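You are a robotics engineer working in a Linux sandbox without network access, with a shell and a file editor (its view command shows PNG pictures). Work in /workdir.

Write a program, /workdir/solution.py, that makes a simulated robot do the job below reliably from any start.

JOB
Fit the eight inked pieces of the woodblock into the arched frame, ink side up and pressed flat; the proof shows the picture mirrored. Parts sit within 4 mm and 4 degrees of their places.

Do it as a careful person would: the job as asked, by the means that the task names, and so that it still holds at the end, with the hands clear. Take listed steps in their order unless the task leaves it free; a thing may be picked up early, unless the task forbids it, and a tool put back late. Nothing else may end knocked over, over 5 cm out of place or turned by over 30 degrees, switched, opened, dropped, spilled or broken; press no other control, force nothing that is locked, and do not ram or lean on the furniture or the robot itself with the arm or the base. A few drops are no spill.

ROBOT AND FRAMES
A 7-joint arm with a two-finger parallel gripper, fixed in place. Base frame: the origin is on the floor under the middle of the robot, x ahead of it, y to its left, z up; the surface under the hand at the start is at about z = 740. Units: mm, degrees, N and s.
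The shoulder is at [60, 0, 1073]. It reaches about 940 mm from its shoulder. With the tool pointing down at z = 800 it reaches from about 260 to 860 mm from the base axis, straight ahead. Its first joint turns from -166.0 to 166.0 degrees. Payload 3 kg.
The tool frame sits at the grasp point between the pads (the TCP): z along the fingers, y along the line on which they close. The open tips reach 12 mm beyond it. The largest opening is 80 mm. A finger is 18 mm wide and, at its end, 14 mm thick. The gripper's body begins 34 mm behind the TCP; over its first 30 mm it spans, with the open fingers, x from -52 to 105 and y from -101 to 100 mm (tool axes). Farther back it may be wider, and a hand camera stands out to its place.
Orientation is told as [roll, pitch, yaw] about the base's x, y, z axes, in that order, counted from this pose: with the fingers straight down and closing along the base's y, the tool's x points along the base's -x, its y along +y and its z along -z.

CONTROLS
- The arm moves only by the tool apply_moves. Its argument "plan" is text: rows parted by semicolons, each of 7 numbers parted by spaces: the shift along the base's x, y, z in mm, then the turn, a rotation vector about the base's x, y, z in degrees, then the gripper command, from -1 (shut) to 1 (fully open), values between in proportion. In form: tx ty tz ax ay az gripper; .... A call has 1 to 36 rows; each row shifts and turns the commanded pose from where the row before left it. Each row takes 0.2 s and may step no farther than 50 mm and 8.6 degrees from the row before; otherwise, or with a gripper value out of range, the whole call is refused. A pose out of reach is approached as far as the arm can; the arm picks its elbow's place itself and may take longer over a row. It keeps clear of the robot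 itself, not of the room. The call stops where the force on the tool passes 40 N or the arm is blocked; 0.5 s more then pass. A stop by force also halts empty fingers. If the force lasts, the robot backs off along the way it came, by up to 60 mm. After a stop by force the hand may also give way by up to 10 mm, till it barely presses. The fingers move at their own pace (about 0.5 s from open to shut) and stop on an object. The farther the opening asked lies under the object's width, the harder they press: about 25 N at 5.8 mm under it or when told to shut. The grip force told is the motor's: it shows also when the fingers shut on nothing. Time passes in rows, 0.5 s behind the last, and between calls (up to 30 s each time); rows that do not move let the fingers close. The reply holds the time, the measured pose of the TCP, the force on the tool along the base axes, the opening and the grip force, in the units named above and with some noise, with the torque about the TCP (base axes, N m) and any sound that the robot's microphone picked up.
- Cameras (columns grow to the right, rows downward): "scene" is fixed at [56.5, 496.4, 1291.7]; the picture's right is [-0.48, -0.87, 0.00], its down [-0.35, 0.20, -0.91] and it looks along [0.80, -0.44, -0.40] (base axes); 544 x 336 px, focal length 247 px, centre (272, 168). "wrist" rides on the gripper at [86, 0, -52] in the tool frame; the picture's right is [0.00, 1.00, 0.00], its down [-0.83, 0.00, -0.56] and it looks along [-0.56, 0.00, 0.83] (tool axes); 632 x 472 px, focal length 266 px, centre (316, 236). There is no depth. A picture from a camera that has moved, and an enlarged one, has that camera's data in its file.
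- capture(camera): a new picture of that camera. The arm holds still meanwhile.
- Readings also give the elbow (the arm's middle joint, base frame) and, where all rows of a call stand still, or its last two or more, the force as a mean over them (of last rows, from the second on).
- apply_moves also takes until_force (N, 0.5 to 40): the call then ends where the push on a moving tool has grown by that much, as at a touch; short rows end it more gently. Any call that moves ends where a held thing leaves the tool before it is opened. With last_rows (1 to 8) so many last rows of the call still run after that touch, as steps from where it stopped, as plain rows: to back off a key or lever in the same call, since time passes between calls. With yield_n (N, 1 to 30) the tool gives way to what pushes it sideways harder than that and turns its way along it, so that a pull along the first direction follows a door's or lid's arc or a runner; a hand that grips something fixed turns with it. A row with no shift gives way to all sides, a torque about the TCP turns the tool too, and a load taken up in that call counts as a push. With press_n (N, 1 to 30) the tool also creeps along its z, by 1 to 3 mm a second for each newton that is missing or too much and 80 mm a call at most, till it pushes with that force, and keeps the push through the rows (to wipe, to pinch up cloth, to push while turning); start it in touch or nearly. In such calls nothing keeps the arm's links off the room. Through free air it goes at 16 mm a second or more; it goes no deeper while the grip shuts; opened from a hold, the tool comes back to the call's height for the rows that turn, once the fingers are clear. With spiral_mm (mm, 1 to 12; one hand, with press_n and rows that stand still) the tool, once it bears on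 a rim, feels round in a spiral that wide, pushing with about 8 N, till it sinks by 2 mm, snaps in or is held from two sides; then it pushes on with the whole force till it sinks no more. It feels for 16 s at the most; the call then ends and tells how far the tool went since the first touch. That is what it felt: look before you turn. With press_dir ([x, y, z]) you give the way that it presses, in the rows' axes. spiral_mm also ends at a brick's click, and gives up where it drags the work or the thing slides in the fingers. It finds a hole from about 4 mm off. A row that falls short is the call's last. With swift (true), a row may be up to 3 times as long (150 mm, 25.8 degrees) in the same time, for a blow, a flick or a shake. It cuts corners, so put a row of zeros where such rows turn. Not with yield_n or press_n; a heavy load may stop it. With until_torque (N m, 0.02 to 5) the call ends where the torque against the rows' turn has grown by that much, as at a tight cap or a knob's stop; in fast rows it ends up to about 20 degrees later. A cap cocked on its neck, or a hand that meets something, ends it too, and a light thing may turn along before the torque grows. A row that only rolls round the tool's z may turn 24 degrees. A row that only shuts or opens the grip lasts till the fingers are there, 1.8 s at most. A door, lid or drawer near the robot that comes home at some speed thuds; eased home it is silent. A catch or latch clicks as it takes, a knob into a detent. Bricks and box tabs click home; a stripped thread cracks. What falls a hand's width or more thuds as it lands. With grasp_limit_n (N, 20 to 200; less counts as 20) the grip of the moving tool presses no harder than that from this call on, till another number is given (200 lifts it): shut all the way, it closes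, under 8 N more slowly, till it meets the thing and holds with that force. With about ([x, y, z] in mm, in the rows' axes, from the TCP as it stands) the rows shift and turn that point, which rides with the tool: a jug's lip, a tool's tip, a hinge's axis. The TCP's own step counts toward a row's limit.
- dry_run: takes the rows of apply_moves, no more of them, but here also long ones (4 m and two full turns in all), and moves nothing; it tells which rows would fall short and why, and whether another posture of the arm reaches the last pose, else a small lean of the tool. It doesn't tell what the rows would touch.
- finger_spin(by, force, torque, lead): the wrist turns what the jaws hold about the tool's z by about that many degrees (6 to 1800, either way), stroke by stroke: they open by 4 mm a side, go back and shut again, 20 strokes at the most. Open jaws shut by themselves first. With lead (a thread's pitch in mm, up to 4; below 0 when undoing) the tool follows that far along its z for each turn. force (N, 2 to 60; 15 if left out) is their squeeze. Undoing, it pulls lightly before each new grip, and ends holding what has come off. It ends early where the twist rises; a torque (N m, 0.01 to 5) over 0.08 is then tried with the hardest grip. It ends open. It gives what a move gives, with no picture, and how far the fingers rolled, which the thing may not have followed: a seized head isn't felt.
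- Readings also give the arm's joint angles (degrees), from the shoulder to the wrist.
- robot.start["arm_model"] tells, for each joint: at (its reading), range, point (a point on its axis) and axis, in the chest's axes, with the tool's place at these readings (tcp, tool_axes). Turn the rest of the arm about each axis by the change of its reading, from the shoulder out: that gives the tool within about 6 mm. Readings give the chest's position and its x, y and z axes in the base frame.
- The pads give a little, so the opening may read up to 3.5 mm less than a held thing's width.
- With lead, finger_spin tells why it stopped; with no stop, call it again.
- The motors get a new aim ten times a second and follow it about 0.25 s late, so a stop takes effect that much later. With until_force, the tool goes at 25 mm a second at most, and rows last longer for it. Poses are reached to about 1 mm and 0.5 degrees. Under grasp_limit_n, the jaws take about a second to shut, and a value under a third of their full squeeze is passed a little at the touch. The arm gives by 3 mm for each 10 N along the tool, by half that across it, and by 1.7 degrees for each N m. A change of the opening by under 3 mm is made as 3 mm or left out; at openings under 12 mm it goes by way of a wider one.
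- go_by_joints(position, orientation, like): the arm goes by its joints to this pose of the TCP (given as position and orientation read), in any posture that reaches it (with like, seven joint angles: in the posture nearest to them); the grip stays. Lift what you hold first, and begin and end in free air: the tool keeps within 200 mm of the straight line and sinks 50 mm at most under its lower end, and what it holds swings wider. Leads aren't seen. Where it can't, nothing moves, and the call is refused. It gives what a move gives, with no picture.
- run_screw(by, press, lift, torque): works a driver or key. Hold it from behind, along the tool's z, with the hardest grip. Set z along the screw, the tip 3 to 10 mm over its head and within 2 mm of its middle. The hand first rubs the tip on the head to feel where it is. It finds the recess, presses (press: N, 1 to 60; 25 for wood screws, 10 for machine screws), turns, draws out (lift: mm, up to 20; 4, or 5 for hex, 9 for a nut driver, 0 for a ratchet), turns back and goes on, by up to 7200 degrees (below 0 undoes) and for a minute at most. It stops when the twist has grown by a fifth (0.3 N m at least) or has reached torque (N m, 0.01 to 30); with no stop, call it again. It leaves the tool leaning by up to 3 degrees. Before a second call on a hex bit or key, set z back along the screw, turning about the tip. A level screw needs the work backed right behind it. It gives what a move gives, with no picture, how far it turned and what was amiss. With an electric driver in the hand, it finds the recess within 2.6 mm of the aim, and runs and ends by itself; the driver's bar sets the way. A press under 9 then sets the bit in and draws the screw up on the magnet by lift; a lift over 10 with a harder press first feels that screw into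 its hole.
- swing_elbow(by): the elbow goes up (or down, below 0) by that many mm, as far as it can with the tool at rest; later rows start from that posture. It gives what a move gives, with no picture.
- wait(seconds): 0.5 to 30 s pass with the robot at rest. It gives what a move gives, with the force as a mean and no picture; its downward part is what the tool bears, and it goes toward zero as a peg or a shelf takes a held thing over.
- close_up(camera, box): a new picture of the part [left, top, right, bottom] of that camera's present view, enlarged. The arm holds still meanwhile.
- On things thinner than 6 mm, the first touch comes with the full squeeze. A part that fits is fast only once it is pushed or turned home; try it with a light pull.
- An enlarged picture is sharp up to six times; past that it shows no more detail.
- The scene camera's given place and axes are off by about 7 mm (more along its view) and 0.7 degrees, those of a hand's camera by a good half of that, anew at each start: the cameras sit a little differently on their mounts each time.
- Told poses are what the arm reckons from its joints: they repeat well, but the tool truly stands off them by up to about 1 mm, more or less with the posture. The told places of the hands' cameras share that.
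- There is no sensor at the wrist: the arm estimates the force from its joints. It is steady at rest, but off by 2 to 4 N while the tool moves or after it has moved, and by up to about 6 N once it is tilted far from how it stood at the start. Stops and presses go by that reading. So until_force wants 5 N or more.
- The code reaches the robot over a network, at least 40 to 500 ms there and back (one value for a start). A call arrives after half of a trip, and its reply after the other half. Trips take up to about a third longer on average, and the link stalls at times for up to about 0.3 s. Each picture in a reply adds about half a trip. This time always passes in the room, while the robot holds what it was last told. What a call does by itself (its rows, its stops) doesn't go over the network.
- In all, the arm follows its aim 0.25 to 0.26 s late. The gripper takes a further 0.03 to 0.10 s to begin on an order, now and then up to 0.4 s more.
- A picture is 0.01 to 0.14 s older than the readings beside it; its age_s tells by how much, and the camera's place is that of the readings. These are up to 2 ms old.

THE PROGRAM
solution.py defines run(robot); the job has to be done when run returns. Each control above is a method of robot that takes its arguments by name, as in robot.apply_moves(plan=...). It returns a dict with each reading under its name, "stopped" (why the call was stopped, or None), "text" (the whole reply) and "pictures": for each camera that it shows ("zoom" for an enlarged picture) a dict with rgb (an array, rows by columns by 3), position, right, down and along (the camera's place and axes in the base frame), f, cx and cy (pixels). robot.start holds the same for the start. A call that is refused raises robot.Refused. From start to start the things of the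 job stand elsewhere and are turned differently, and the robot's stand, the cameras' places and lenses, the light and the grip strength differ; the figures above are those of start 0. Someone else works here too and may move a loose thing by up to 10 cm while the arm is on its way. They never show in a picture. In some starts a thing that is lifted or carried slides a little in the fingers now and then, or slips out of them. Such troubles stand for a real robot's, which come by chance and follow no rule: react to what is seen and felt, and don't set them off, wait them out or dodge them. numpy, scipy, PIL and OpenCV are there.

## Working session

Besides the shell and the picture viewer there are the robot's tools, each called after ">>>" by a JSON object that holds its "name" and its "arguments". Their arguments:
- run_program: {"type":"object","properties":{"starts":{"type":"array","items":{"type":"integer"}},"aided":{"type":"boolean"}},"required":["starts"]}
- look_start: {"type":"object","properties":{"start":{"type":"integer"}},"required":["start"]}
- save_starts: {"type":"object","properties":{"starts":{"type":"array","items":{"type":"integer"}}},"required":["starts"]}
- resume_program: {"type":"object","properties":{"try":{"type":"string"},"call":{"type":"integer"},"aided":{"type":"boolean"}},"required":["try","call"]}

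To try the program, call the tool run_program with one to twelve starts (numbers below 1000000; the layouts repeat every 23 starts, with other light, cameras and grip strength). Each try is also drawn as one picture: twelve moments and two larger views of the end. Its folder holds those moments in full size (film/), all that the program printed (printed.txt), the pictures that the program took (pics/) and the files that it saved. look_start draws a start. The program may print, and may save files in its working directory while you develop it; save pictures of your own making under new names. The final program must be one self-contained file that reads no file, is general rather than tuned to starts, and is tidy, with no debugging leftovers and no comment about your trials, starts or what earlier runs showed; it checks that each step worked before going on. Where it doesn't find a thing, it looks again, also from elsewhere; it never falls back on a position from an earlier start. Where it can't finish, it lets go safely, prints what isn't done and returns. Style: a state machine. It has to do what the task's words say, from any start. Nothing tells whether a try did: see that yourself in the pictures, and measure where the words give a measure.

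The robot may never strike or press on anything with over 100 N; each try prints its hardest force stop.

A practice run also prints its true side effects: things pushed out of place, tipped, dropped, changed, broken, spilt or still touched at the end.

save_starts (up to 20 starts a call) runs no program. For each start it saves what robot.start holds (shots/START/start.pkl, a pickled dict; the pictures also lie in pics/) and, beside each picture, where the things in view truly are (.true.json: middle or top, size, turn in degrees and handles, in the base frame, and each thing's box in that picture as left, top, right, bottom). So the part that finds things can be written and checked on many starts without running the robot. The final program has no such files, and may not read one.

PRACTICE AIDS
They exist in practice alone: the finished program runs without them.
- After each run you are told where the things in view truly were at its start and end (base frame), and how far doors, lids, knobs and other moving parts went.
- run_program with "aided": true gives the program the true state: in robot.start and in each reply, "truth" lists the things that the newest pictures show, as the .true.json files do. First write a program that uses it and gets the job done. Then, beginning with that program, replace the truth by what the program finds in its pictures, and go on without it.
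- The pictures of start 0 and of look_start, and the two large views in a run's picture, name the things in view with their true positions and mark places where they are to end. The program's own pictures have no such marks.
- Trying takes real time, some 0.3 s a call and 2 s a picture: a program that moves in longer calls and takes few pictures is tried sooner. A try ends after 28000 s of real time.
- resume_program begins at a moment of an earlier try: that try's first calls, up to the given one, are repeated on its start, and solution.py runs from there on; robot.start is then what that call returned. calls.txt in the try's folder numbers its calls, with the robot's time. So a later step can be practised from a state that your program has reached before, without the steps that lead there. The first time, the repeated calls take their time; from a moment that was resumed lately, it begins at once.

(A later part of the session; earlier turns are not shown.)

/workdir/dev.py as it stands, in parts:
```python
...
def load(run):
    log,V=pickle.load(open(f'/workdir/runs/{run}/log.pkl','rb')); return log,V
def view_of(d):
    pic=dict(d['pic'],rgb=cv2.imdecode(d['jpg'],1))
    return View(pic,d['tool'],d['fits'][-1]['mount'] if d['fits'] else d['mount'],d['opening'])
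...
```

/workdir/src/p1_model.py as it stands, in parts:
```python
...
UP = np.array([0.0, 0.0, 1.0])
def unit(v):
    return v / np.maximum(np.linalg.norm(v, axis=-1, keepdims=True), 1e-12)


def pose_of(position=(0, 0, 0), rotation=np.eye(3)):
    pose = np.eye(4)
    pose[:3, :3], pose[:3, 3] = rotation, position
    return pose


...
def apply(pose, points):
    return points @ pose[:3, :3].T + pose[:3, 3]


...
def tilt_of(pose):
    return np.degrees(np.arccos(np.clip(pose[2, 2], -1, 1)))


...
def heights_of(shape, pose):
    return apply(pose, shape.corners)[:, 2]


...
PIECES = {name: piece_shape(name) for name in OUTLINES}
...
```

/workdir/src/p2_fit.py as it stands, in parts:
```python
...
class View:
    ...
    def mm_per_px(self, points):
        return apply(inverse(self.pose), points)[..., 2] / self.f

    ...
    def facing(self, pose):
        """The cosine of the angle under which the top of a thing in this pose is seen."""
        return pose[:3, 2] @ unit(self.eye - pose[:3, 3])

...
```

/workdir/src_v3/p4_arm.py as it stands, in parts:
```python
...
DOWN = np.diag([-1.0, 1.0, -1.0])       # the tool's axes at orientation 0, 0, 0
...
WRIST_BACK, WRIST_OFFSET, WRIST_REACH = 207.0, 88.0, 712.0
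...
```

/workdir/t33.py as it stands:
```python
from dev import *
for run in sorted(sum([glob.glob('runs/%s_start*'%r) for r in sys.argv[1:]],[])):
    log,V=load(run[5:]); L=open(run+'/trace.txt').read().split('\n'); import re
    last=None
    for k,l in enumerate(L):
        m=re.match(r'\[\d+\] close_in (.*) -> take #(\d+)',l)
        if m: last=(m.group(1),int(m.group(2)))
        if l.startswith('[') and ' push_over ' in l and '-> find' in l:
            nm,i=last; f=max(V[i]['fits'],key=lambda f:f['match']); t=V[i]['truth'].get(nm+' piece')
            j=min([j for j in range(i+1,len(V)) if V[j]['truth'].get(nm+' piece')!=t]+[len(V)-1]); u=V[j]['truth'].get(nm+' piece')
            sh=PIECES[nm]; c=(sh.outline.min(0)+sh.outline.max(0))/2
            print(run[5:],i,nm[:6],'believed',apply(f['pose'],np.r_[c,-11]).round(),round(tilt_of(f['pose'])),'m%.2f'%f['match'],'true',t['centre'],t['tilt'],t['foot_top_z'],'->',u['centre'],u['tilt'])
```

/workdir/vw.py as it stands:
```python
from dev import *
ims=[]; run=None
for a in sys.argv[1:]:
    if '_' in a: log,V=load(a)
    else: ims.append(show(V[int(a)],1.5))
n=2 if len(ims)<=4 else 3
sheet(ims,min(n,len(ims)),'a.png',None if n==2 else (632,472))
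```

View /workdir/v/a.png

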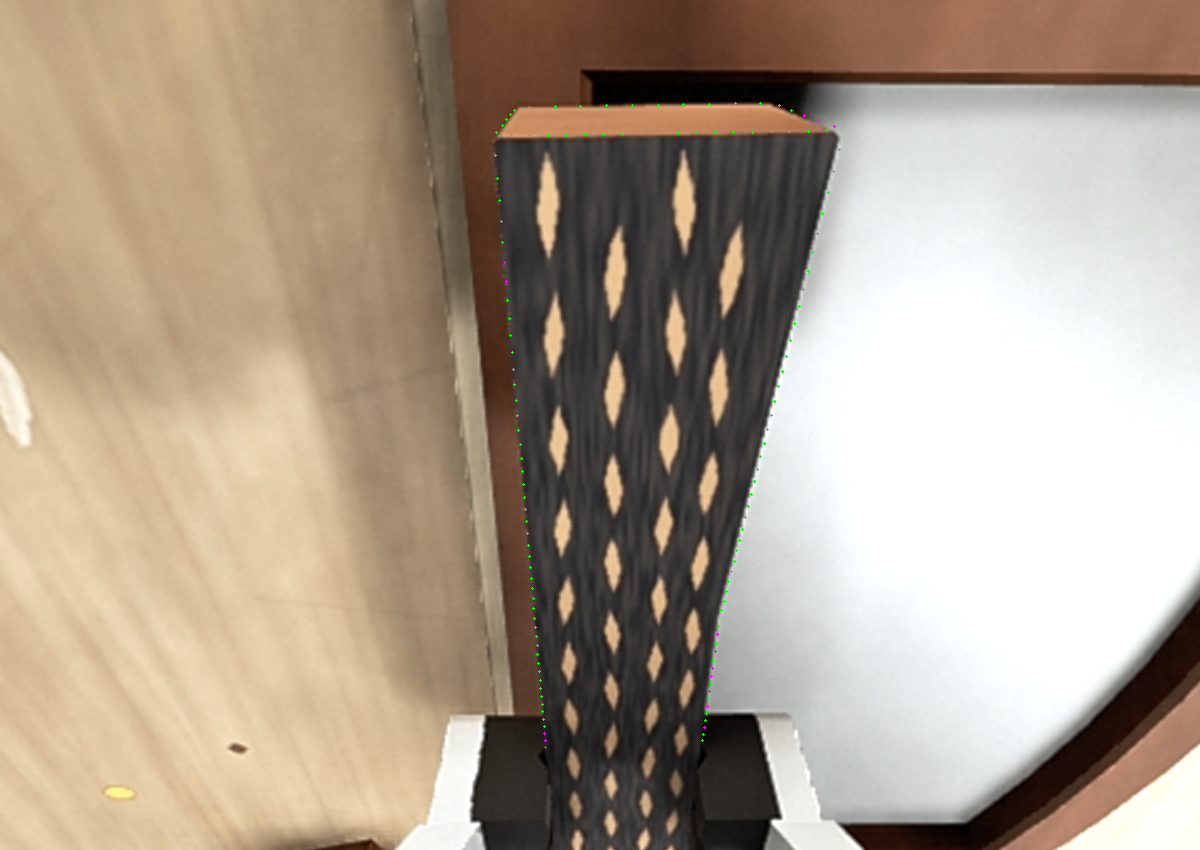

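```bash
cd /workdir && python - <<'E'
from dev import *
log,V=load('015_start28')
for i in (7,19,24,25,28,35,46,48,51,52,54,58):
    d=V[i]; v=view_of(d); fs=sorted([f for f in d['fits'] if f['parts'][0][0]=='street'],key=lambda f:-f['match'])
    seen=[];s=''
    for f in fs:
        key=(round(tilt_of(f['pose'])/15),round(f['pose'][2,3]/8),round(f['pose'][2,1]))
        if key in seen: continue
        seen.append(key); s+=' | %.2f t%.0f z%.0f fc%.2f'%(f['match'],tilt_of(f['pose']),heights_of(PIECES['street'],f['pose']).min(),v.facing(f['pose']))
        if len(seen)>3: break
    r=[r for r in d['recs'] if r['name']=='street']
    print(i,d['state'][0],'rec',[None if x['pose'] is None else round(tilt_of(x['pose'])) for x in r],'mm/px %.2f'%v.mm_per_px(fs[0]['pose'][:3,3]) if fs else '',s)
E
python vw.py 015_start28 24 25 52 19
```

```text
7 find_pieces rec [None] mm/px 0.61  | 0.94 t94 z743 fc0.00 | 0.94 t94 z738 fc0.00 | 0.65 t90 z745 fc0.05 | 0.64 t179 z752 fc-0.85
19 find_pieces rec [None] mm/px 0.60  | 0.95 t90 z742 fc0.00 | 0.94 t90 z747 fc0.00 | 0.72 t179 z743 fc-1.00 | 0.65 t171 z732 fc-0.99
24 find_pieces rec [164] mm/px 0.61  | 0.73 t164 z746 fc-0.86 | 0.72 t157 z745 fc-0.84 | 0.67 t163 z743 fc-0.86 | 0.64 t179 z751 fc-0.85
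25 approach rec [None] mm/px 0.65  | 0.89 t90 z739 fc-0.12 | 0.80 t88 z735 fc-0.10 | 0.80 t84 z734 fc-0.06 | 0.78 t82 z735 fc-0.04
28 find_pieces rec [None] mm/px 0.61  | 0.89 t76 z733 fc-0.01 | 0.69 t167 z745 fc-0.98 | 0.68 t162 z735 fc-0.92 | 0.68 t96 z741 fc-0.35
35 find_pieces rec [None] mm/px 0.62  | 0.98 t75 z734 fc0.00 | 0.90 t90 z740 fc0.20 | 0.67 t92 z743 fc0.17 | 0.64 t173 z743 fc-0.94
46 find_pieces rec [None] mm/px 0.60  | 0.95 t90 z742 fc0.00 | 0.92 t90 z747 fc0.00 | 0.73 t175 z738 fc-0.99 | 0.61 t170 z731 fc-0.99
48 find_pieces rec [None] mm/px 0.61  | 1.00 t90 z734 fc-0.07 | 1.00 t91 z738 fc-0.07 | 0.96 t90 z743 fc-0.00 | 0.95 t90 z748 fc-0.00
51 find_pieces rec [158] mm/px 0.60  | 0.73 t158 z750 fc-0.83 | 0.72 t158 z748 fc-0.84 | 0.71 t157 z745 fc-0.83 | 0.66 t180 z751 fc-0.86
52 approach rec [None] mm/px 0.67  | 0.92 t91 z738 fc-0.20 | 0.81 t90 z742 fc0.07 | 0.73 t83 z731 fc-0.12 | 0.72 t162 z747 fc-0.64
54 approach rec [None] mm/px 0.68  | 0.93 t89 z734 fc-0.15 | 0.81 t82 z733 fc-0.06 | 0.77 t85 z732 fc-0.10 | 0.77 t87 z735 fc-0.13
58 find_pieces rec [None] mm/px 0.61  | 0.98 t76 z734 fc-0.01 | 0.77 t165 z741 fc-0.95 | 0.73 t168 z743 fc-0.98 | 0.66 t90 z728 fc-0.25
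```

View /workdir/v/a.png

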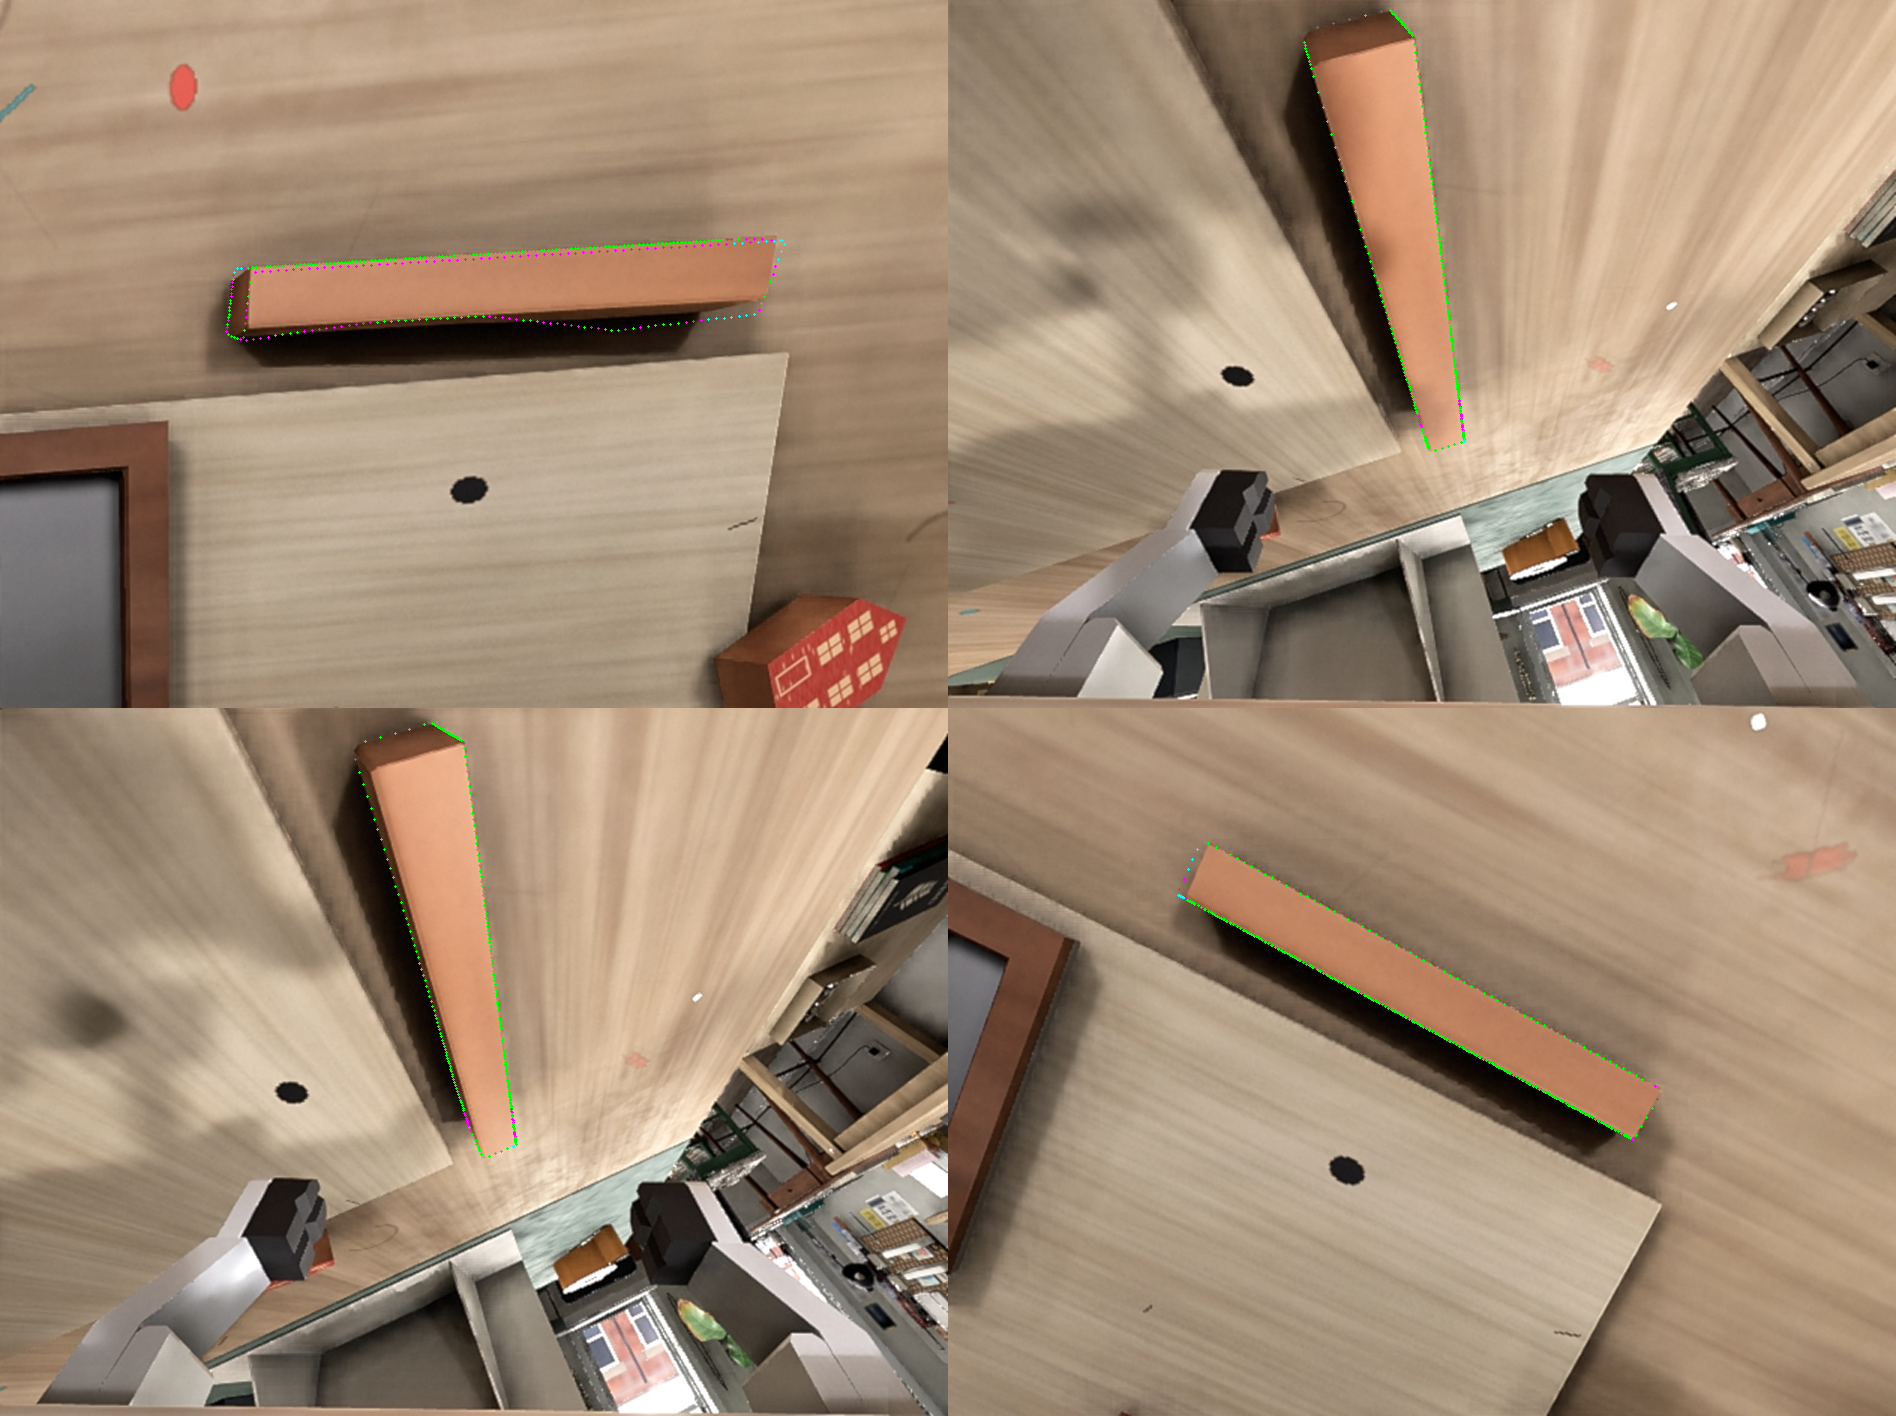

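```bash
cd /workdir && cat t41.py mkfallen.py; sed -n 1,39p dev.py; grep -v "^     mv" runs/015_start25/trace.txt | cut -c1-210 | sed -n '5,60p'; python t33.py 015
```

```text
from dev import *
from multiprocessing import Pool
T=pickle.load(open('fallen.pkl','rb'))
def one(j):
    a,name,t,d,sol=T[j]; v=view_of(d); sh=PIECES[name]; c=(sh.outline.min(0)+sh.outline.max(0))/2; sol=[(SHAPES[k],q) for k,q in sol]
    ray=np.array(t['centre'])-v.eye; near=v.eye+ray*(768-v.eye[2])/ray[2]+(5,-4,0)
    p=recognise(name,v,near,25,sol); z='z' if d['pic']['f']>300 else 'n'
    if p is None: return 'none','%d%s %s t%d'%(j,z,name[:4],t['tilt'])
    e=np.linalg.norm(apply(p,np.r_[c,-11])-t['centre']); dt=tilt_of(p)-t['tilt']
    return 'ok' if abs(dt)<8 and e<12 else 'bad','%d%s %s t%d>%.0f e%.0f m%.2f'%(j,z,name[:4],t['tilt'],tilt_of(p),e,judge(alone(sh),p,v,sol).match)
if __name__=='__main__':
    with Pool(2) as P: R=P.map(one,range(len(T)),1)
    print('ok',sum(k=='ok' for k,_ in R),'of',len(R),'weak',' | '.join(s for k,s in R if k=='ok' and float(s[-4:])<.8))
    for kk in('none','bad'): print(kk,' | '.join(s for k,s in R if k==kk))
from dev import *
# test set of views that show a fallen piece
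out=[]
for run in sorted(sum([glob.glob('runs/%s_start*'%r) for r in sys.argv[1:]],[])):
    log,V=load(run[5:]); cnt={}
    for i,d in enumerate(V):
        sol=d['recs'][0]['solids'] if d['recs'] else d['fits'][0]['solids'] if d['fits'] else None
        if not sol or sol[0][0]!='frame': continue
        for k,t in d['truth'].items():
            if 'piece' not in k or t['tilt']<45: continue
            v=View(dict(d['pic'],rgb=np.zeros((472,632,3))),d['tool'],d['mount'],d['opening']); name=k[:-6]; sh=PIECES[name]; c=np.array(t['centre'])
            ring=c+sh.radius*.85*np.array([[np.cos(a),np.sin(a),0] for a in np.arange(0,6.2,.5)])
            if v.sees(ring).mean()<(.9 if name!='street' else .6) or v.mm_per_px(c)>.9: continue
            key=(name,tuple(np.round(c/30)),round(t['tilt']/15),d['pic']['f']>300)
            cnt[key]=cnt.get(key,0)+1
            if cnt[key]>2: continue
            out.append((run[5:]+':%d'%i,name,t,{k:d[k] for k in('jpg','pic','tool','mount','opening')}|{'fits':[]},[s for s in sol if s[0]!=name]))
pickle.dump(out,open('fallen.pkl','wb')); print(len(out))
import sys,pickle,glob,time
for f in sorted(glob.glob('/workdir/src/p[1-9]_*.py')): exec(compile(open(f).read(),f,'exec'))
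np.set_printoptions(precision=2,suppress=True,linewidth=200)
R0=np.diag([-1.,1.,-1.])
MOUNT0=pose_of([86,0,-52],np.array([[0,1,0],[-.827,0,-.5622],[-.5622,0,.827]]).T)
def mkview(pose,pic,mount=MOUNT0):
    Rc=Rotation.from_matrix(np.c_[pic['right'],pic['down'],pic['along']]).as_matrix()
    return View(pic,pose_of(pose['position'],Rc@MOUNT0[:3,:3].T),mount,pose['gripper_width'])
def truth_pose(t):
    n=t['name']; sh=FRAME if 'frame' in n else PIECES[n[:-6]]
    c=(sh.outline.min(0)+sh.outline.max(0))/2
    return pose_of(t['centre'],turn(UP,t['yaw']))@pose_of([-c[0],-c[1],sh.height/2])
def draw(view,items,scale=1,gain=1.2,solids=()):
    im=cv2.resize(np.clip(view.rgb[:,:,::-1]*gain,0,255).astype('u1'),None,fx=scale,fy=scale,interpolation=cv2.INTER_CUBIC)
    for sh,pose in items:
        pr=EdgeProbe(view,sh,pose,solids)
        if not len(pr.points): continue
        off,found=pr.by_gradient(2.5)
        for p,o,f,mm in zip(pr.pixels,off,found,view.mm_per_px(pr.points)):
            cv2.circle(im,tuple(np.round((p+.5)*scale-.5).astype(int)),max(1,int(scale*.6)),(0,255,0) if f and abs(o)<max(.8,.25/mm) else (255,0,255),-1)
    return im
def sheet(l,n,name,size=None):
    l=[cv2.resize(i,size,interpolation=cv2.INTER_AREA) if size else i for i in l]
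    while len(l)%n: l.append(np.zeros_like(l[0]))
    cv2.imwrite('/workdir/v/'+name,np.vstack([np.hstack(l[i:i+n]) for i in range(0,len(l),n)]))
def scatter(sets,xr,yr,size=600):
    im=np.full((size,size,3),255,'u1')
    f=lambda x,y:(int((x-xr[0])/(xr[1]-xr[0])*size),int(size-(y-yr[0])/(yr[1]-yr[0])*size))
    for t in np.arange(-3,6,.5):
        cv2.line(im,f(t,yr[0]),f(t,yr[1]),(200,200,200) if t else (0,0,0)); cv2.line(im,f(xr[0],t),f(xr[1],t),(200,200,200) if t else (0,0,0))
    for pts,c in sets:
        for x,y in pts: cv2.circle(im,f(x,y),2,c,-1)
    return im
BGR={'street':(0,0,0),'gabled house':(0,0,255),'tree':(0,160,0),'stepped house':(0,210,210),'low house':(160,0,120),'day sky':(255,80,0),'evening sky':(200,120,255),'sun':(0,140,255),'side':(20,60,110),'wood':(200,200,0)}
def load(run):
    log,V=pickle.load(open(f'/workdir/runs/{run}/log.pkl','rb')); return log,V
def view_of(d):
    pic=dict(d['pic'],rgb=cv2.imdecode(d['jpg'],1))
    return View(pic,d['tool'],d['fits'][-1]['mount'] if d['fits'] else d['mount'],d['opening'])
[61] approach street -> close_in #17(stre 0.97/0.99) piece [449.53,308.61,771.64] tilt 8 r 497 grasp [-22.,-1.8,3.] hd 0 lean 0 roll 0 w 20 c 0.1
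[65] close_in street -> take #18(stre 0.98/0.82)
[70] take street -> carry
DROP street [510.8,159.5,846.3] 25
[82] recover street -> find_pieces
[104] find_pieces street -> choose #19 #20(stre 0.49/0.83 i0.63) #21(gabl 0.98/0.76 i0.58) #22(tree 0.91/1.00 i0.75) #23(step 0.88/0.79 i0.80) #24(day  0.95/0.99 i0.89) #25(even 0.95/0.94 i0.88) #26(sun 0.86/0.
[112] approach street -> close_in #30(stre 1.00/1.00) piece [552.86,133.92,779.45] tilt 91 r 511 grasp [-0.83,-15.22,-11.] hd 177 lean 89 roll -57 w 22 c 0.0 tip 22
[116] close_in street -> take #31(stre 1.00/0.85)
[122] take street -> set_aside
[129] set_aside street -> push_over
[136] push_over street -> find_pieces
[203] find_pieces street -> choose #32 #33(stre 0.28/0.90 i0.28) #34(tree 0.97/1.00 i0.77) #35(step 0.47/0.95 i0.59) #36(step 0.43/0.59 i0.59) #37(step 0.51/0.46 i0.57) #38(low  0.90/0.88 i0.74) #39(day  0.95/0
[213] approach street -> close_in #56(stre 0.88/1.00) piece [465.38,235.8,752.43] tilt 86 r 469 grasp [-0.9,-15.24,-11.] hd -3 lean 84 roll 57 w 22 c 0.0 tip 22
[215] close_in street -> take #57(stre 0.89/0.92)
[220] take street -> set_aside
[228] set_aside street -> push_over
[235] push_over street -> find_pieces
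[309] find_pieces street -> choose #58 #59 #60(tree 0.97/1.00 i0.76) #61(step 0.46/1.00 i0.56) #62(step 0.49/0.32 i0.70) #63(low  0.91/0.75 i0.76) #64(day  0.94/0.98 i0.89) #65(even 0.85/1.00 i0.86) #66 #67 #68
[325] approach street -> close_in #83(stre 0.86/1.00) piece [459.98,238.74,759.09] tilt 86 r 466 grasp [-0.84,-15.22,-11.] hd -3 lean 87 roll 57 w 22 c 0.0 tip 22
[327] close_in street -> take #84(stre 0.84/0.96)
[333] take street -> set_aside
[340] set_aside street -> push_over
[347] push_over street -> find_pieces
[426] find_pieces street -> choose #85 #86(stre 0.31/0.92 i0.25) #87(tree 0.96/1.00 i0.78) #88(step 0.48/0.96 i0.51) #89(step 0.44/0.98 i0.59) #90(low  0.90/0.81 i0.72) #91(day  0.93/0.98 i0.88) #92(even 0.83/1
[434] approach street -> close_in #109(stre 0.94/1.00) piece [457.49,238.56,758.45] tilt 89 r 463 grasp [-0.84,-15.22,-11.] hd 177 lean 87 roll -57 w 22 c 0.0 tip 22
[436] close_in street -> take #110(stre 0.99/0.84)
[442] take street -> set_aside
[448] set_aside street -> push_over
[455] push_over street -> find_pieces
[526] find_pieces street -> choose #111 #112 #113(gabl 1.00/0.99 i0.72) #114(tree 0.92/1.00 i0.83) #115(step 0.31/0.55 i0.60) #116(low  0.91/0.99 i0.76) #117(day  0.92/0.97 i0.89) #118(even 0.84/0.80 i0.87) #11
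[534] approach street -> close_in #134(stre 0.94/1.00) piece [459.43,234.63,758.78] tilt 88 r 463 grasp [-0.81,-15.22,-11.] hd 177 lean 87 roll -57 w 22 c 0.0 tip 22
[536] close_in street -> take #135(stre 0.98/0.84)
[541] take street -> set_aside
[548] set_aside street -> push_over
[554] push_over street -> find_pieces
[630] find_pieces street -> choose #136 #137(stre 0.33/0.83 i0.50) #138(tree 0.97/1.00 i0.78) #139(step 0.50/0.94 i0.56) #140(step 0.54/0.29 i0.70) #141(low  0.92/0.64 i0.70) #142(day  0.91/0.98 i0.90) #143(eve
[638] approach street -> close_in #161(stre 0.94/1.00) piece [461.34,231.53,759.29] tilt 87 r 463 grasp [-0.82,-15.22,-11.] hd 177 lean 86 roll -57 w 22 c 0.0 tip 22
[641] close_in street -> take #162(stre 0.96/0.85)
[646] take street -> set_aside
[653] set_aside street -> push_over
[660] push_over street -> find_pieces
[736] find_pieces street -> choose #163 #164(stre 0.33/0.90 i0.30) #165(tree 0.98/1.00 i0.79) #166(step 0.50/0.77 i0.58) #167(step 0.50/0.30 i0.69) #168(low  0.95/0.52) #169(day  0.91/0.98 i0.88) #170(even 0.86
[744] approach street -> close_in #188(stre 0.97/1.00) piece [460.61,227.09,758.77] tilt 88 r 460 grasp [-0.81,-15.22,-11.] hd 177 lean 87 roll -57 w 22 c 0.0 tip 22
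[747] close_in street -> take #189(stre 0.94/0.84)
[753] take street -> set_aside
[759] set_aside street -> push_over
[766] push_over street -> find_pieces
[846] find_pieces street -> choose #190 #191(stre 0.39/0.74 i0.48) #192(tree 0.97/1.00 i0.78) #193(step 0.57/0.62 i0.57) #194(step 0.55/0.30 i0.71) #195(low  0.98/0.45) #196(day  0.91/0.98 i0.88) #197(even 0.85
[855] approach gabled house -> close_in #216(gabl 0.95/0.99) piece [546.34,458.94,766.64] tilt 13 r 669 grasp [-0.25,0.,3.] hd 90 lean 0 roll 0 w 47 c -2.8
[860] close_in gabled house -> approach #217(gabl 0.96/0.99)
[861] approach gabled house -> close_in #218(gabl 0.96/0.99) piece [546.3,459.05,766.27] tilt 13 r 669 grasp [-0.25,0.,3.] hd -90 lean 0 roll 0 w 47 c -2.8
[866] close_in gabled house -> approach #219(gabl 0.97/0.99)
[867] approach gabled house -> close_in #220(gabl 0.97/0.99) piece [546.46,459.63,766.13] tilt 13 r 669 grasp [-0.25,-6.,3.] hd 90 lean 0 roll 0 w 47 c -1.9
[872] close_in gabled house -> approach #221(gabl 0.97/0.99)
[873] approach gabled house -> close_in #222(gabl 0.97/0.99) piece [546.51,459.48,766.36] tilt 13 r 669 grasp [-0.25,-6.,3.] hd -90 lean 0 roll 0 w 47 c -1.9
[878] close_in gabled house -> approach #223(gabl 0.94/0.99)
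015_start24 84 evenin believed [ 660. -271.  792.] 90 m0.99 true [660.0, -271.0, 792.0] 90 [752.0, 831.0] -> [659.0, -267.0, 763.0] 0
015_start25 31 street believed [543. 141. 778.] 91 m1.00 true [544.0, 142.0, 778.0] 91 [758.0, 797.0] -> [463.0, 247.0, 758.0] 84
015_start25 57 street believed [462. 248. 754.] 86 m0.89 true [463.0, 247.0, 758.0] 84 [737.0, 779.0] -> [457.0, 249.0, 757.0] 87
015_start25 84 street believed [457. 251. 757.] 86 m0.84 true [457.0, 249.0, 757.0] 87 [737.0, 777.0] -> [455.0, 249.0, 757.0] 87
015_start25 110 street believed [452. 250. 757.] 89 m0.99 true [455.0, 249.0, 757.0] 87 [737.0, 777.0] -> [456.0, 245.0, 757.0] 87
015_start25 135 street believed [454. 245. 757.] 88 m0.98 true [456.0, 245.0, 757.0] 87 [737.0, 777.0] -> [458.0, 242.0, 757.0] 86
015_start25 162 street believed [456. 242. 757.] 87 m0.96 true [458.0, 242.0, 757.0] 86 [737.0, 778.0] -> [457.0, 237.0, 757.0] 87
015_start25 189 street believed [455. 238. 757.] 88 m0.94 true [457.0, 237.0, 757.0] 87 [737.0, 777.0] -> [458.0, 233.0, 757.0] 85
015_start26 102 low ho believed [ 707. -103.  778.] 90 m1.00 true [708.0, -104.0, 777.0] 90 [744.0, 811.0] -> [730.0, -86.0, 763.0] 0
015_start28 156 street believed [483. 204. 753.] 90 m0.93 true [484.0, 207.0, 753.0] 90 [736.0, 770.0] -> [474.0, 208.0, 751.0] 0
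015_start29 91 day sk believed [600. 159. 792.] 56 m0.76 true [600.0, 159.0, 791.0] 56 [756.0, 826.0] -> [726.0, 159.0, 763.0] 0
```

```bash
cd /workdir && python - <<'E'
from dev import *
log,V=load('015_start25')
last=None
for e in log:
    if e[0]=='move' and 214<=e[4]<=219 or e[4] in(189,190,191,200,205,210,212):
        r=e[3]; print(e[4],len(e[1]),np.round(e[1][:,:6].sum(0),1),r['position'],r['orientation'],r['joint angles'],r['stopped'], [l for l in r['text'].split('\n') if 'short' in l or 'reach' in l][:1])
E
grep -v "^     mv" runs/015_start25/trace.txt | cut -c1-130 | sed -n '61,400p' | awk '{k=$2" "$3" "$4" "$5" "$6; c[k]++} END{for(k in c) print c[k],k}' | sort -rn | head -20; tail -3 runs/015_start25/trace.txt | cut -c1-200
```

```text
189 5 [  0.5   0.1 -51.1   0.3   0.7  -0.1] [451.7, 233.4, 791.3] [0.7, 0.2, 54.6] [128.9, -69.1, -106.5, 137.0, -86.1, 63.5, 27.1] None []
189 2 [0.  0.  0.  0.  0.  0.5] [451.7, 233.3, 791.3] [0.7, 0.2, 55.1] [128.9, -69.1, -106.5, 137.0, -86.1, 63.5, 26.6] None []
190 9 [ -0.2   0.1 -18.    0.    0.    0. ] [451.2, 233.5, 773.8] [0.7, 0.2, 55.1] [130.3, -70.0, -109.2, 136.2, -88.2, 62.4, 27.3] None []
190 3 [0. 0. 0. 0. 0. 0.] [451.2, 233.5, 773.8] [0.7, 0.2, 55.1] [130.3, -70.0, -109.2, 136.2, -88.2, 62.4, 27.3] None []
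190 4 [ 0.  0. 30.  0.  0.  0.] [451.5, 233.5, 803.3] [0.7, 0.2, 55.1] [128.2, -68.0, -104.9, 137.5, -84.3, 63.9, 26.2] None []
190 6 [ 12.3  -7.1  -0.8 -14.8 -13.6  -1. ] [463.6, 226.1, 802.9] [-18.8, 4.2, 53.7] [137.2, -58.8, -106.5, 137.6, -92.4, 71.3, 38.7] None []
190 18 [  0.    0.  -36.3   0.    0.    0. ] [463.8, 226.2, 776.5] [-18.7, 4.0, 53.6] [139.4, -61.2, -110.3, 136.4, -96.1, 70.7, 40.2] stopped in row 15: the force on the tool changed by as much as was asked; the commanded pose now lies on the row's line, as far along as the tool got []
190 3 [0. 0. 0. 0. 0. 0.] [463.8, 226.2, 776.5] [-18.7, 4.0, 53.7] [139.4, -61.2, -110.3, 136.4, -96.1, 70.7, 40.2] None []
190 14 [-18.4  12.8   1.9   0.    0.    0. ] [445.3, 239.3, 778.3] [-18.7, 4.1, 53.7] [141.1, -61.1, -109.6, 137.7, -95.5, 71.5, 42.8] None []
190 3 [0. 0. 0. 0. 0. 0.] [445.3, 239.3, 778.3] [-18.7, 4.1, 53.7] [141.1, -61.1, -109.6, 137.7, -95.5, 71.5, 42.8] None []
190 7 [ 0.  0. 50.  0.  0.  0.] [445.0, 238.5, 827.7] [-18.7, 4.1, 53.6] [136.3, -57.4, -101.8, 139.8, -88.9, 73.1, 39.8] None []
190 10 [-32.8 -63.  242.4   4.   24.8 -29.9] [412.2, 176.2, 1070.5] [0.0, 20.2, 26.7] [113.7, -58.0, -68.1, 127.9, -39.1, 101.1, 40.5] None []
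214 11 [ 103.5 -275.6   -0.8    0.4    0.5  -29.9] [625.7, 54.7, 1069.5] [0.1, 20.0, 5.7] [125.9, -58.1, -88.9, 90.6, -47.3, 107.6, 33.1] None []
216 17 [ -79.1  420.6 -231.5   -7.8  -17.6   19.5] [595.8, 373.2, 895.0] [-8.3, 8.0, 18.6] [163.8, -82.4, -91.6, 87.5, -81.1, 100.2, 52.1] None ['out of reach, approached as far as the arm can: row 12 (row 12: joint 1 at its end (1 is at the shoulder); short by 15.0 mm and 1.0 degrees)']
217 11 [ -49.6   90.6 -107.9   -2.3   -4.1    4.7] [595.8, 372.9, 894.0] [-8.3, 8.0, 18.6] [163.8, -82.4, -91.7, 87.6, -81.1, 100.1, 52.1] None ['out of reach, approached as far as the arm can: row 1 (row 1: joint 1 at its end (1 is at the shoulder); short by 14.0 mm and 1.0 degrees)']
217 5 [-45.   82.  -96.   -2.   -3.5   4.5] [595.1, 373.2, 893.0] [-8.3, 8.0, 18.6] [163.7, -84.6, -89.9, 87.7, -83.3, 101.8, 52.4] None ['out of reach, approached as far as the arm can: row 1 (row 1: joint 1 at its end (1 is at the shoulder); short by 32.0 mm and 1.0 degrees)']
217 5 [-44.   82.  -95.   -2.   -3.5   4.5] [595.0, 374.5, 891.7] [-8.3, 8.0, 18.6] [163.9, -83.6, -90.9, 87.5, -82.2, 100.7, 52.3] None ['out of reach, approached as far as the arm can: row 1 (row 1: joint 1 at its end (1 is at the shoulder); short by 32.0 mm and 1.0 degrees)']
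217 5 [-44.   80.  -94.   -2.   -3.5   4.5] [594.1, 374.3, 890.8] [-8.2, 8.0, 18.6] [163.8, -85.0, -89.8, 87.7, -83.6, 101.8, 52.5] None ['out of reach, approached as far as the arm can: row 1 (row 1: joint 1 at its end (1 is at the shoulder); short by 32.0 mm and 1.0 degrees)']
218 3 [ 4.4  9.3 51.   0.   0.   0. ] [595.1, 374.2, 893.9] [-8.3, 8.0, 18.6] [163.9, -84.7, -89.6, 87.5, -83.4, 102.0, 52.4] None ['out of reach, approached as far as the arm can: row 1 (row 1: joint 1 at its end (1 is at the shoulder); short by 23.0 mm and 0.0 degrees)']
218 27 [-49.  101.2 -56.2   5.1  32.2 180.8] [595.2, 374.3, 893.9] [-7.9, 7.7, 20.7] [163.5, -85.8, -88.6, 88.1, -84.9, 102.4, 50.6] None ['out of reach, approached as far as the arm can: row 2 (row 2: joint 1 at its end (1 is at the shoulder); short by 5.0 mm and 5.0 degrees)']
219 23 [ -49.1   89.7 -107.2   -6.6  -35.8 -174.5] [593.7, 377.6, 888.7] [-8.5, 6.2, 12.3] [163.6, -83.0, -91.8, 88.5, -81.9, 98.8, 59.2] None ['out of reach, approached as far as the arm can: row 2 (row 2: joint 1 at its end (1 is at the shoulder); short by 8.0 mm and 8.0 degrees)']
219 20 [ -43.    78.   -92.    -6.   -30.5 -149.5] [591.9, 380.3, 884.0] [-9.1, 5.0, 4.1] [163.9, -83.4, -92.0, 88.4, -82.2, 98.5, 67.6] None ['out of reach, approached as far as the arm can: row 2 (row 2: joint 1 at its end (1 is at the shoulder); short by 8.0 mm and 8.0 degrees)']
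219 19 [ -41.    75.   -88.    -6.   -29.  -142.5] [591.4, 381.8, 879.1] [-9.4, 3.0, -4.2] [163.6, -83.5, -92.5, 89.2, -82.7, 97.4, 76.5] None ['out of reach, approached as far as the arm can: row 2 (row 2: joint 1 at its end (1 is at the shoulder); short by 9.0 mm and 8.0 degrees)']
219 18 [ -41.    74.   -83.    -5.5  -27.5 -135. ] [588.9, 385.7, 872.1] [-9.3, 0.6, -15.8] [163.7, -85.4, -91.8, 89.7, -84.9, 97.6, 89.0] None ['out of reach, approached as far as the arm can: row 2 (row 2: joint 1 at its end (1 is at the shoulder); short by 4.0 mm and 2.0 degrees)']
36 close_in gabled house -> approach
36 approach gabled house -> close_in
9 carry evening sky -> align
8 approach gabled house -> choose
8 align evening sky -> find_frame
7 find_frame evening sky -> carry
6 check stepped house -> choose
6 check day sky -> choose
4 press stepped house -> check
4 align day sky -> lower
4 align day sky -> align
3 find_pieces day sky -> check
3 check evening sky -> choose
3 align stepped house -> align
2 take stepped house -> carry
2 take evening sky -> carry
2 take day sky -> carry
2 press stepped house -> choose
2 press evening sky -> check
2 press day sky -> choose
     mv 22 [0.,0.,-43.69] {'until_force': 6} -> [601.7, -22.4, 788.5] F [0.6, 0.9, 1.0] w 54.6 stopped in row 11: the force on the tool changed by as much as was ask 
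Not seated: street, gabled house, stepped house, day sky, evening sky, sun
EVENTS DROP:stre recover:stre>find_pieces take:stre>set_aside set_aside:stre>push_over push_over:stre>find_pieces take:stre>set_aside set_aside:stre>push_over push_over:stre>find_pieces take:stre>set_
```

```bash
cd /workdir && cat > t44.py <<'E'
from dev import *
for run in sorted(sum([glob.glob('runs/%s_start*'%r) for r in sys.argv[1:]],[])):
    log,V=load(run[5:]); R=[e[3] for e in log if e[0]=='move']
    J=np.array([r['joint angles'] for r in R]); short=sum('out of reach' in r['text'] for r in R)
    sw=[]
    for r in R:
        T=pose_of(r['position'],Rotation.from_euler('xyz',r['orientation'],degrees=True).as_matrix()@DOWN)
        S=np.array([60,0,1073.]); w=apply(T,np.array([0,0,-WRIST_BACK]))-S; a=unit(w); e=np.array(r['elbow'])-S; e-=a*(e@a); up=unit(UP-a*a[2])
        sw.append(np.degrees(np.arctan2(np.cross(up,e)@a,up@e)))
    sw=np.array(sw); n=len(sw)
    print(run[5:].ljust(12),'J1 %4.0f..%4.0f J3 %4.0f..%4.0f J5 %4.0f..%4.0f J7 %4.0f..%4.0f'%tuple(np.ravel([(J[:,k].min(),J[:,k].max()) for k in(0,2,4,6)])),'short',short,'swivel',np.round(sw[np.linspace(0,n-1,9).astype(int)]).astype(int),'elbow z>=%.0f'%min(r['elbow'][2] for r in R))
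E
python t44.py 012 014 015; python - <<'E'
import pickle
d=pickle.load(open('/workdir/shots/5/start.pkl','rb')); print(d['arm_model']['range'])
E
```

```text
012_start10  J1  -54..  29 J3  -16..  37 J5  -38..  15 J7 -178..  87 short 0 swivel [-1 -6 18 -1  4  3  3  1  1] elbow z>=1116
012_start12  J1 -151..  29 J3  -18.. 149 J5  -36..  76 J7 -209..  90 short 0 swivel [  0   8  -7  16 -22 -50 -61 -54 -53] elbow z>=1130
012_start13  J1  -38..  48 J3  -53..  10 J5  -15..  42 J7 -178..  70 short 0 swivel [ -5 -17  -5 -12 -10 -11 -13 -24  -9] elbow z>=1097
012_start14  J1  -52..  24 J3  -15..  51 J5  -42..  14 J7 -162..  89 short 0 swivel [ 2 -2 20  6  6  3  6  6  4] elbow z>=1149
012_start15  J1 -164..  53 J3  -47.. 132 J5  -20.. 103 J7 -172..  74 short 0 swivel [ -4 -15  -8 -39 -81 -70 -65 -59 -54] elbow z>=1060
012_start2   J1  -49..  54 J3  -31..  18 J5  -25..  74 J7 -172..  82 short 0 swivel [ -3 -11  -6  -8  -6  -7  -8  -9  -4] elbow z>=1195
012_start20  J1  -36..  51 J3  -21..  40 J5  -32..  32 J7 -166..  83 short 0 swivel [-1 -5 17 -1 18  3  5  3  3] elbow z>=1107
012_start22  J1  -33..  54 J3  -43..  26 J5  -27..  20 J7 -172..  82 short 0 swivel [-3  1  8 -1  0 -6  9 -2 -3] elbow z>=1199
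012_start3   J1  -46..  42 J3  -33..  35 J5  -34..  24 J7 -167..  89 short 0 swivel [ -2  -8  16   0 -19   0  -1  -1  -2] elbow z>=1116
012_start6   J1  -78..  29 J3  -17..  71 J5  -33..  44 J7 -165..  88 short 0 swivel [ 1  0  4  1  1 17  1 -4  2] elbow z>=1194
012_start8   J1  -28..  30 J3  -17..  22 J5  -46..  24 J7 -167..  88 short 0 swivel [ 0 -1  3  1  2 19  1  0  0] elbow z>=1191
012_start9   J1  -37..  34 J3  -31..  24 J5  -24..  23 J7 -176..  77 short 0 swivel [-3 -1 -4 -5 -3 -5 -4 -2  1] elbow z>=1156
014_start0   J1  -65..  52 J3  -53..  30 J5  -29..  52 J7 -176..  73 short 0 swivel [ -7 -14   0 -13 -12   4 -12   4  -5] elbow z>=1089
014_start1   J1  -48..  19 J3  -25..  34 J5  -44..  25 J7 -168..  72 short 0 swivel [-2 -2 16 -2 20  1  0  0 -2] elbow z>=1178
014_start12  J1  -45..  25 J3  -21..  36 J5  -39..  20 J7 -187..  94 short 0 swivel [ 0 -6 18  3 -6  3 -6  0  1] elbow z>=1191
014_start28  J1  -61..  27 J3  -24..  35 J5  -36..  22 J7 -172..  91 short 0 swivel [ -1  -1  -5   1 -24   0  -2  22  -1] elbow z>=1093
014_start4   J1  -51..   3 J3  -20..  41 J5  -45..  20 J7 -164..  81 short 0 swivel [ 3 -2 17  4 21 13 11 -2  7] elbow z>=1096
014_start5   J1  -60..  35 J3  -36..  33 J5  -34..  25 J7 -172..  91 short 0 swivel [ -2  -1  -8  -1  -2   0 -11  22  -2] elbow z>=1089
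014_start51  J1  -49..  56 J3  -55..  19 J5  -20..  43 J7 -181..  87 short 0 swivel [ -6  -4 -13 -15 -43 -12 -14  10  -9] elbow z>=1080
014_start7   J1  -32..  27 J3  -25..  30 J5  -31..  20 J7 -166..  70 short 0 swivel [ -1   7  -1 -14  -1  -2  -4  -5  -5] elbow z>=1108
015_start24  J1  -68..  -3 J3  -17..  52 J5  -57..  14 J7 -180..  87 short 0 swivel [ 4  9 -2  1 19 10  8 21 14] elbow z>=1157
015_start25  J1   -2.. 164 J3 -132..   5 J5 -102..  24 J7 -171.. 119 short 244 swivel [-3 48 85 80 70 77 74 52 45] elbow z>=1037
015_start26  J1  -67..  24 J3  -25..  59 J5  -62..  33 J7 -162.. 110 short 0 swivel [ 1  7 23  1 19 28 37 31 24] elbow z>=1080
015_start28  J1  -78..  19 J3  -20..  79 J5  -54..  30 J7 -167.. 105 short 0 swivel [-1  5 16  1 12 29 30 27 21] elbow z>=1101
015_start29  J1   -8..  69 J3  -53..  19 J5  -22.. 124 J7 -175..  89 short 0 swivel [ -4  -6 -12  -1  -5 -15 -12 -14   0] elbow z>=1201
015_start31  J1  -23..  57 J3  -43..  19 J5  -32.. 129 J7 -172..  99 short 0 swivel [-4 -5 -5 -2 -1 15  7 -1 -2] elbow z>=1171
015_start33  J1  -57..  38 J3  -28..  41 J5  -40..  25 J7 -174..  92 short 0 swivel [-3 -6  6  9 -3  7  5  3  1] elbow z>=1120
015_start36  J1  -17.. 162 J3 -154..  -3 J5 -137..  25 J7 -173.. 113 short 0 swivel [ -3 -12  34  20  50  37  42  47  46] elbow z>=1082
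[[-164.0, 164.0], [-99.0, 99.0], [-164.0, 164.0], [6.0, 174.0], [-164.0, 164.0], [-33.0, 179.0], [-209.0, 119.0]]
```

```bash
cd /workdir && python - <<'E'
from dev import *
for run in ('012_start15','015_start36','012_start12'):
    log,V=load(run); prev=0; print(run); n=0
    for e in log:
        if e[0]!='move': continue
        r=e[3]; J=r['joint angles']
        if abs(J[2]-prev)>22 and n<16:
            p=np.array(r['position'])-(60,0,0); b=np.degrees(np.arctan2(p[1],p[0])); n+=1
            print('  ',e[4],V[min(e[4],len(V)-1)]['state'][0],'r %.0f b %.0f z %.0f'%(np.hypot(*p[:2]),b,p[2]),np.round(r['orientation']),np.round(J)); prev=J[2]
E
```

```text
012_start15
   0 find_frame r 526 b -0 z 1076 [-0. 20.  0.] [ 25.  10. -27. 104.   3.  88.  -3.]
   4 calibrate r 597 b 1 z 913 [  0.  -0. 172.] [   6.   20.   -5.  116.    2.   44. -172.]
   13 find_pieces r 560 b -28 z 1074 [  0.  20. -28.] [  2.  18. -35.  96.   9.  90.  -6.]
   14 find_pieces r 560 b 32 z 1074 [ 0. 20. 31.] [39. 15. -8. 96.  2. 89. -1.]
   20 find_pieces r 560 b -58 z 1074 [  0.  20. -59.] [-18.  20. -47.  96.  12.  91.  -9.]
   24 find_pieces r 560 b 62 z 1074 [-0. 20. 61.] [53. 15. 10. 96. -2. 89.  2.]
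   33 align r 503 b 4 z 823 [ -0.   0. -89.] [ 39.  23. -32. 135.  27.  28.  74.]
   36 approach r 734 b 32 z 847 [  0.   0. 113.] [ 24.  49.  11.  79. -11.  53. -76.]
   39 align r 554 b 9 z 823 [0. 0. 1.] [ 24.  26. -14. 126.  13.  30.  -0.]
   42 approach r 456 b -22 z 837 [-26.  -0.  90.] [ -66.   19.   35.  157.  -16.  -15. -108.]
   46 find_pieces r 459 b -17 z 1073 [  0.  20. -17.] [-100.  -16.   77.  119.   13.   85.  -12.]
   51 find_pieces r 560 b -28 z 1074 [  0.  20. -29.] [-152.  -32.  110.   95.   24.   95.  -18.]
015_start36
   2 calibrate r 504 b -6 z 912 [  0.  -0. -86.] [ 27.   8. -32. 136.   7.  37.  75.]
   4 calibrate r 559 b -11 z 913 [  0.  -0. 159.] [  -2.   15.  -10.  125.    4.   41. -173.]
   17 find_pieces r 564 b -41 z 1086 [  0.  20. -41.] [-11.  18. -35.  94.   8.  91.  -6.]
   19 find_pieces r 564 b 19 z 1086 [-0. 20. 19.] [23. 15. -4. 94.  1. 91. -1.]
   31 find_pieces r 450 b -1 z 838 [  0.   0. -89.] [ 45.  15. -42. 146.  25.  25.  71.]
   39 find_pieces r 563 b -41 z 1085 [ -0.  20. -41.] [  88.  -28. -116.   93.  -21.   95.   16.]
   47 find_pieces r 410 b 19 z 1024 [  0. -10.  19.] [ 69. -38. -50. 153. -39.  50.  29.]
   51 approach r 447 b -2 z 868 [  0.   5. -90.] [ 106.  -16. -113.  147.  -19.   29.  100.]
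   53 carry r 449 b -1 z 797 [  0.   5. -90.] [ 126.  -27. -136.  144.  -38.   22.  113.]
   59 find_pieces r 515 b 7 z 836 [ -0.  -0. 180.] [ 112.  -65. -104.  128.  -76.   64. -126.]
   66 find_pieces r 564 b -41 z 1086 [ -0.  20. -41.] [  99.  -21. -133.   94.  -13.   92.   10.]
   69 approach r 300 b -4 z 837 [ -0.   0. 119.] [ 53. -15. -71. 171. -46.  20. -92.]
   70 close_in r 300 b -4 z 783 [  0.   0. 119.] [ 135.  -12. -154.  166.  -59.    6.  -80.]
   75 approach r 381 b -19 z 836 [ 0.  0. 99.] [  74.  -26. -103.  155.  -56.   32.  -78.]
   77 carry r 383 b -19 z 766 [ 0.  0. 99.] [  94.  -35. -128.  149.  -75.   28.  -65.]
   109 find_pieces r 537 b -20 z 960 [  4. -45.  -9.] [  74.  -35. -106.  135. -122.    6.   82.]
012_start12
   65 align r 507 b 14 z 823 [   0.   -1. -180.] [ -21.   24.   33.  134.  -27.   29. -147.]
   67 check r 539 b 6 z 874 [-0. 25.  6.] [  1.  28.   5. 108.  -2.  70.   2.]
   68 approach r 373 b -7 z 834 [  -0.    0. -175.] [ -43.    3.   35.  161.   -5.   17. -188.]
   70 find_pieces r 372 b -7 z 764 [  -0.   -0. -175.] [ -27.   19.   12.  156.  -36.    7. -165.]
   70 find_pieces r 372 b -7 z 844 [  -0.    0. -175.] [ -45.    0.   38.  161.   -0.   19. -192.]
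   76 find_pieces r 570 b -24 z 1074 [  0.  20. -24.] [-151.  -34.  111.   92.   26.   96.  -19.]
   82 close_in r 372 b -7 z 782 [-0. -0.  5.] [-130.  -22.  137.  154.   60.   17.  -56.]
   87 approach r 498 b -3 z 820 [ 0.  0. -3.] [-113.  -47.  114.  132.   66.   47.  -43.]
   91 align r 501 b 9 z 824 [ -1.  -1. 180.] [-128.  -25.  140.  135.   36.   31. -197.]
   93 check r 539 b 6 z 872 [ 0. 25.  6.] [-118.  -56.  112.  105.   46.   85.  -30.]
   107 approach r 711 b 1 z 846 [  0.   0. 140.] [-144.  -56.  134.   84.   44.   59. -162.]
   112 check r 539 b 6 z 873 [-0. 25.  6.] [-117.  -58.  110.  104.   47.   87.  -31.]
```

```bash
cd /workdir && cp -r src src_v4 && python mkfallen.py 011 012 013 014 015 && (time python t41.py) 2>&1 | cut -c1-2500
```

```text
201
ok 145 of 201 weak 15z tree t180>177 e9 m0.76 | 21n tree t156>158 e2 m0.75 | 50z sun t180>180 e2 m0.79 | 147n tree t180>176 e4 m0.78 | 156z day  t180>179 e1 m0.70 | 158n day  t180>180 e1 m0.76
none 0z stre t90 | 1n stre t90 | 2n stre t90 | 3z stre t90 | 4n stre t90 | 5n stre t90 | 6z stre t90 | 7n stre t90 | 8n stre t90 | 29n tree t170 | 56n tree t180 | 73n tree t90 | 74n tree t90 | 75z stre t90 | 76n stre t90 | 77n stre t90 | 127n sun t90 | 128n sun t90 | 150n stre t180 | 155z day  t180 | 160n sun t90 | 161z stre t90 | 162z stre t90 | 164n stre t90 | 165z stre t90 | 167n stre t90 | 168n stre t90 | 169z stre t90 | 171n stre t90 | 172n stre t90 | 173z even t90 | 175n even t90 | 177n stre t91 | 178n stre t91 | 179z stre t84 | 181n stre t84 | 182n stre t84 | 184n low  t168 | 186z low  t90 | 188n low  t90 | 189n low  t90 | 190z stre t90 | 191z stre t90 | 192n stre t90 | 193n stre t90 | 194z stre t90 | 196n stre t90 | 197n stre t90 | 198z day  t56 | 199z day  t56 | 200n day  t56
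bad 57n tree t180>171 e12 m0.73 | 84z stre t180>176 e13 m0.93 | 149n stre t180>141 e8 m0.80 | 151z stre t180>174 e40 m0.89 | 154n stre t180>164 e12 m0.75

real	7m55.322s
user	15m41.927s
sys	0m0.698s
```

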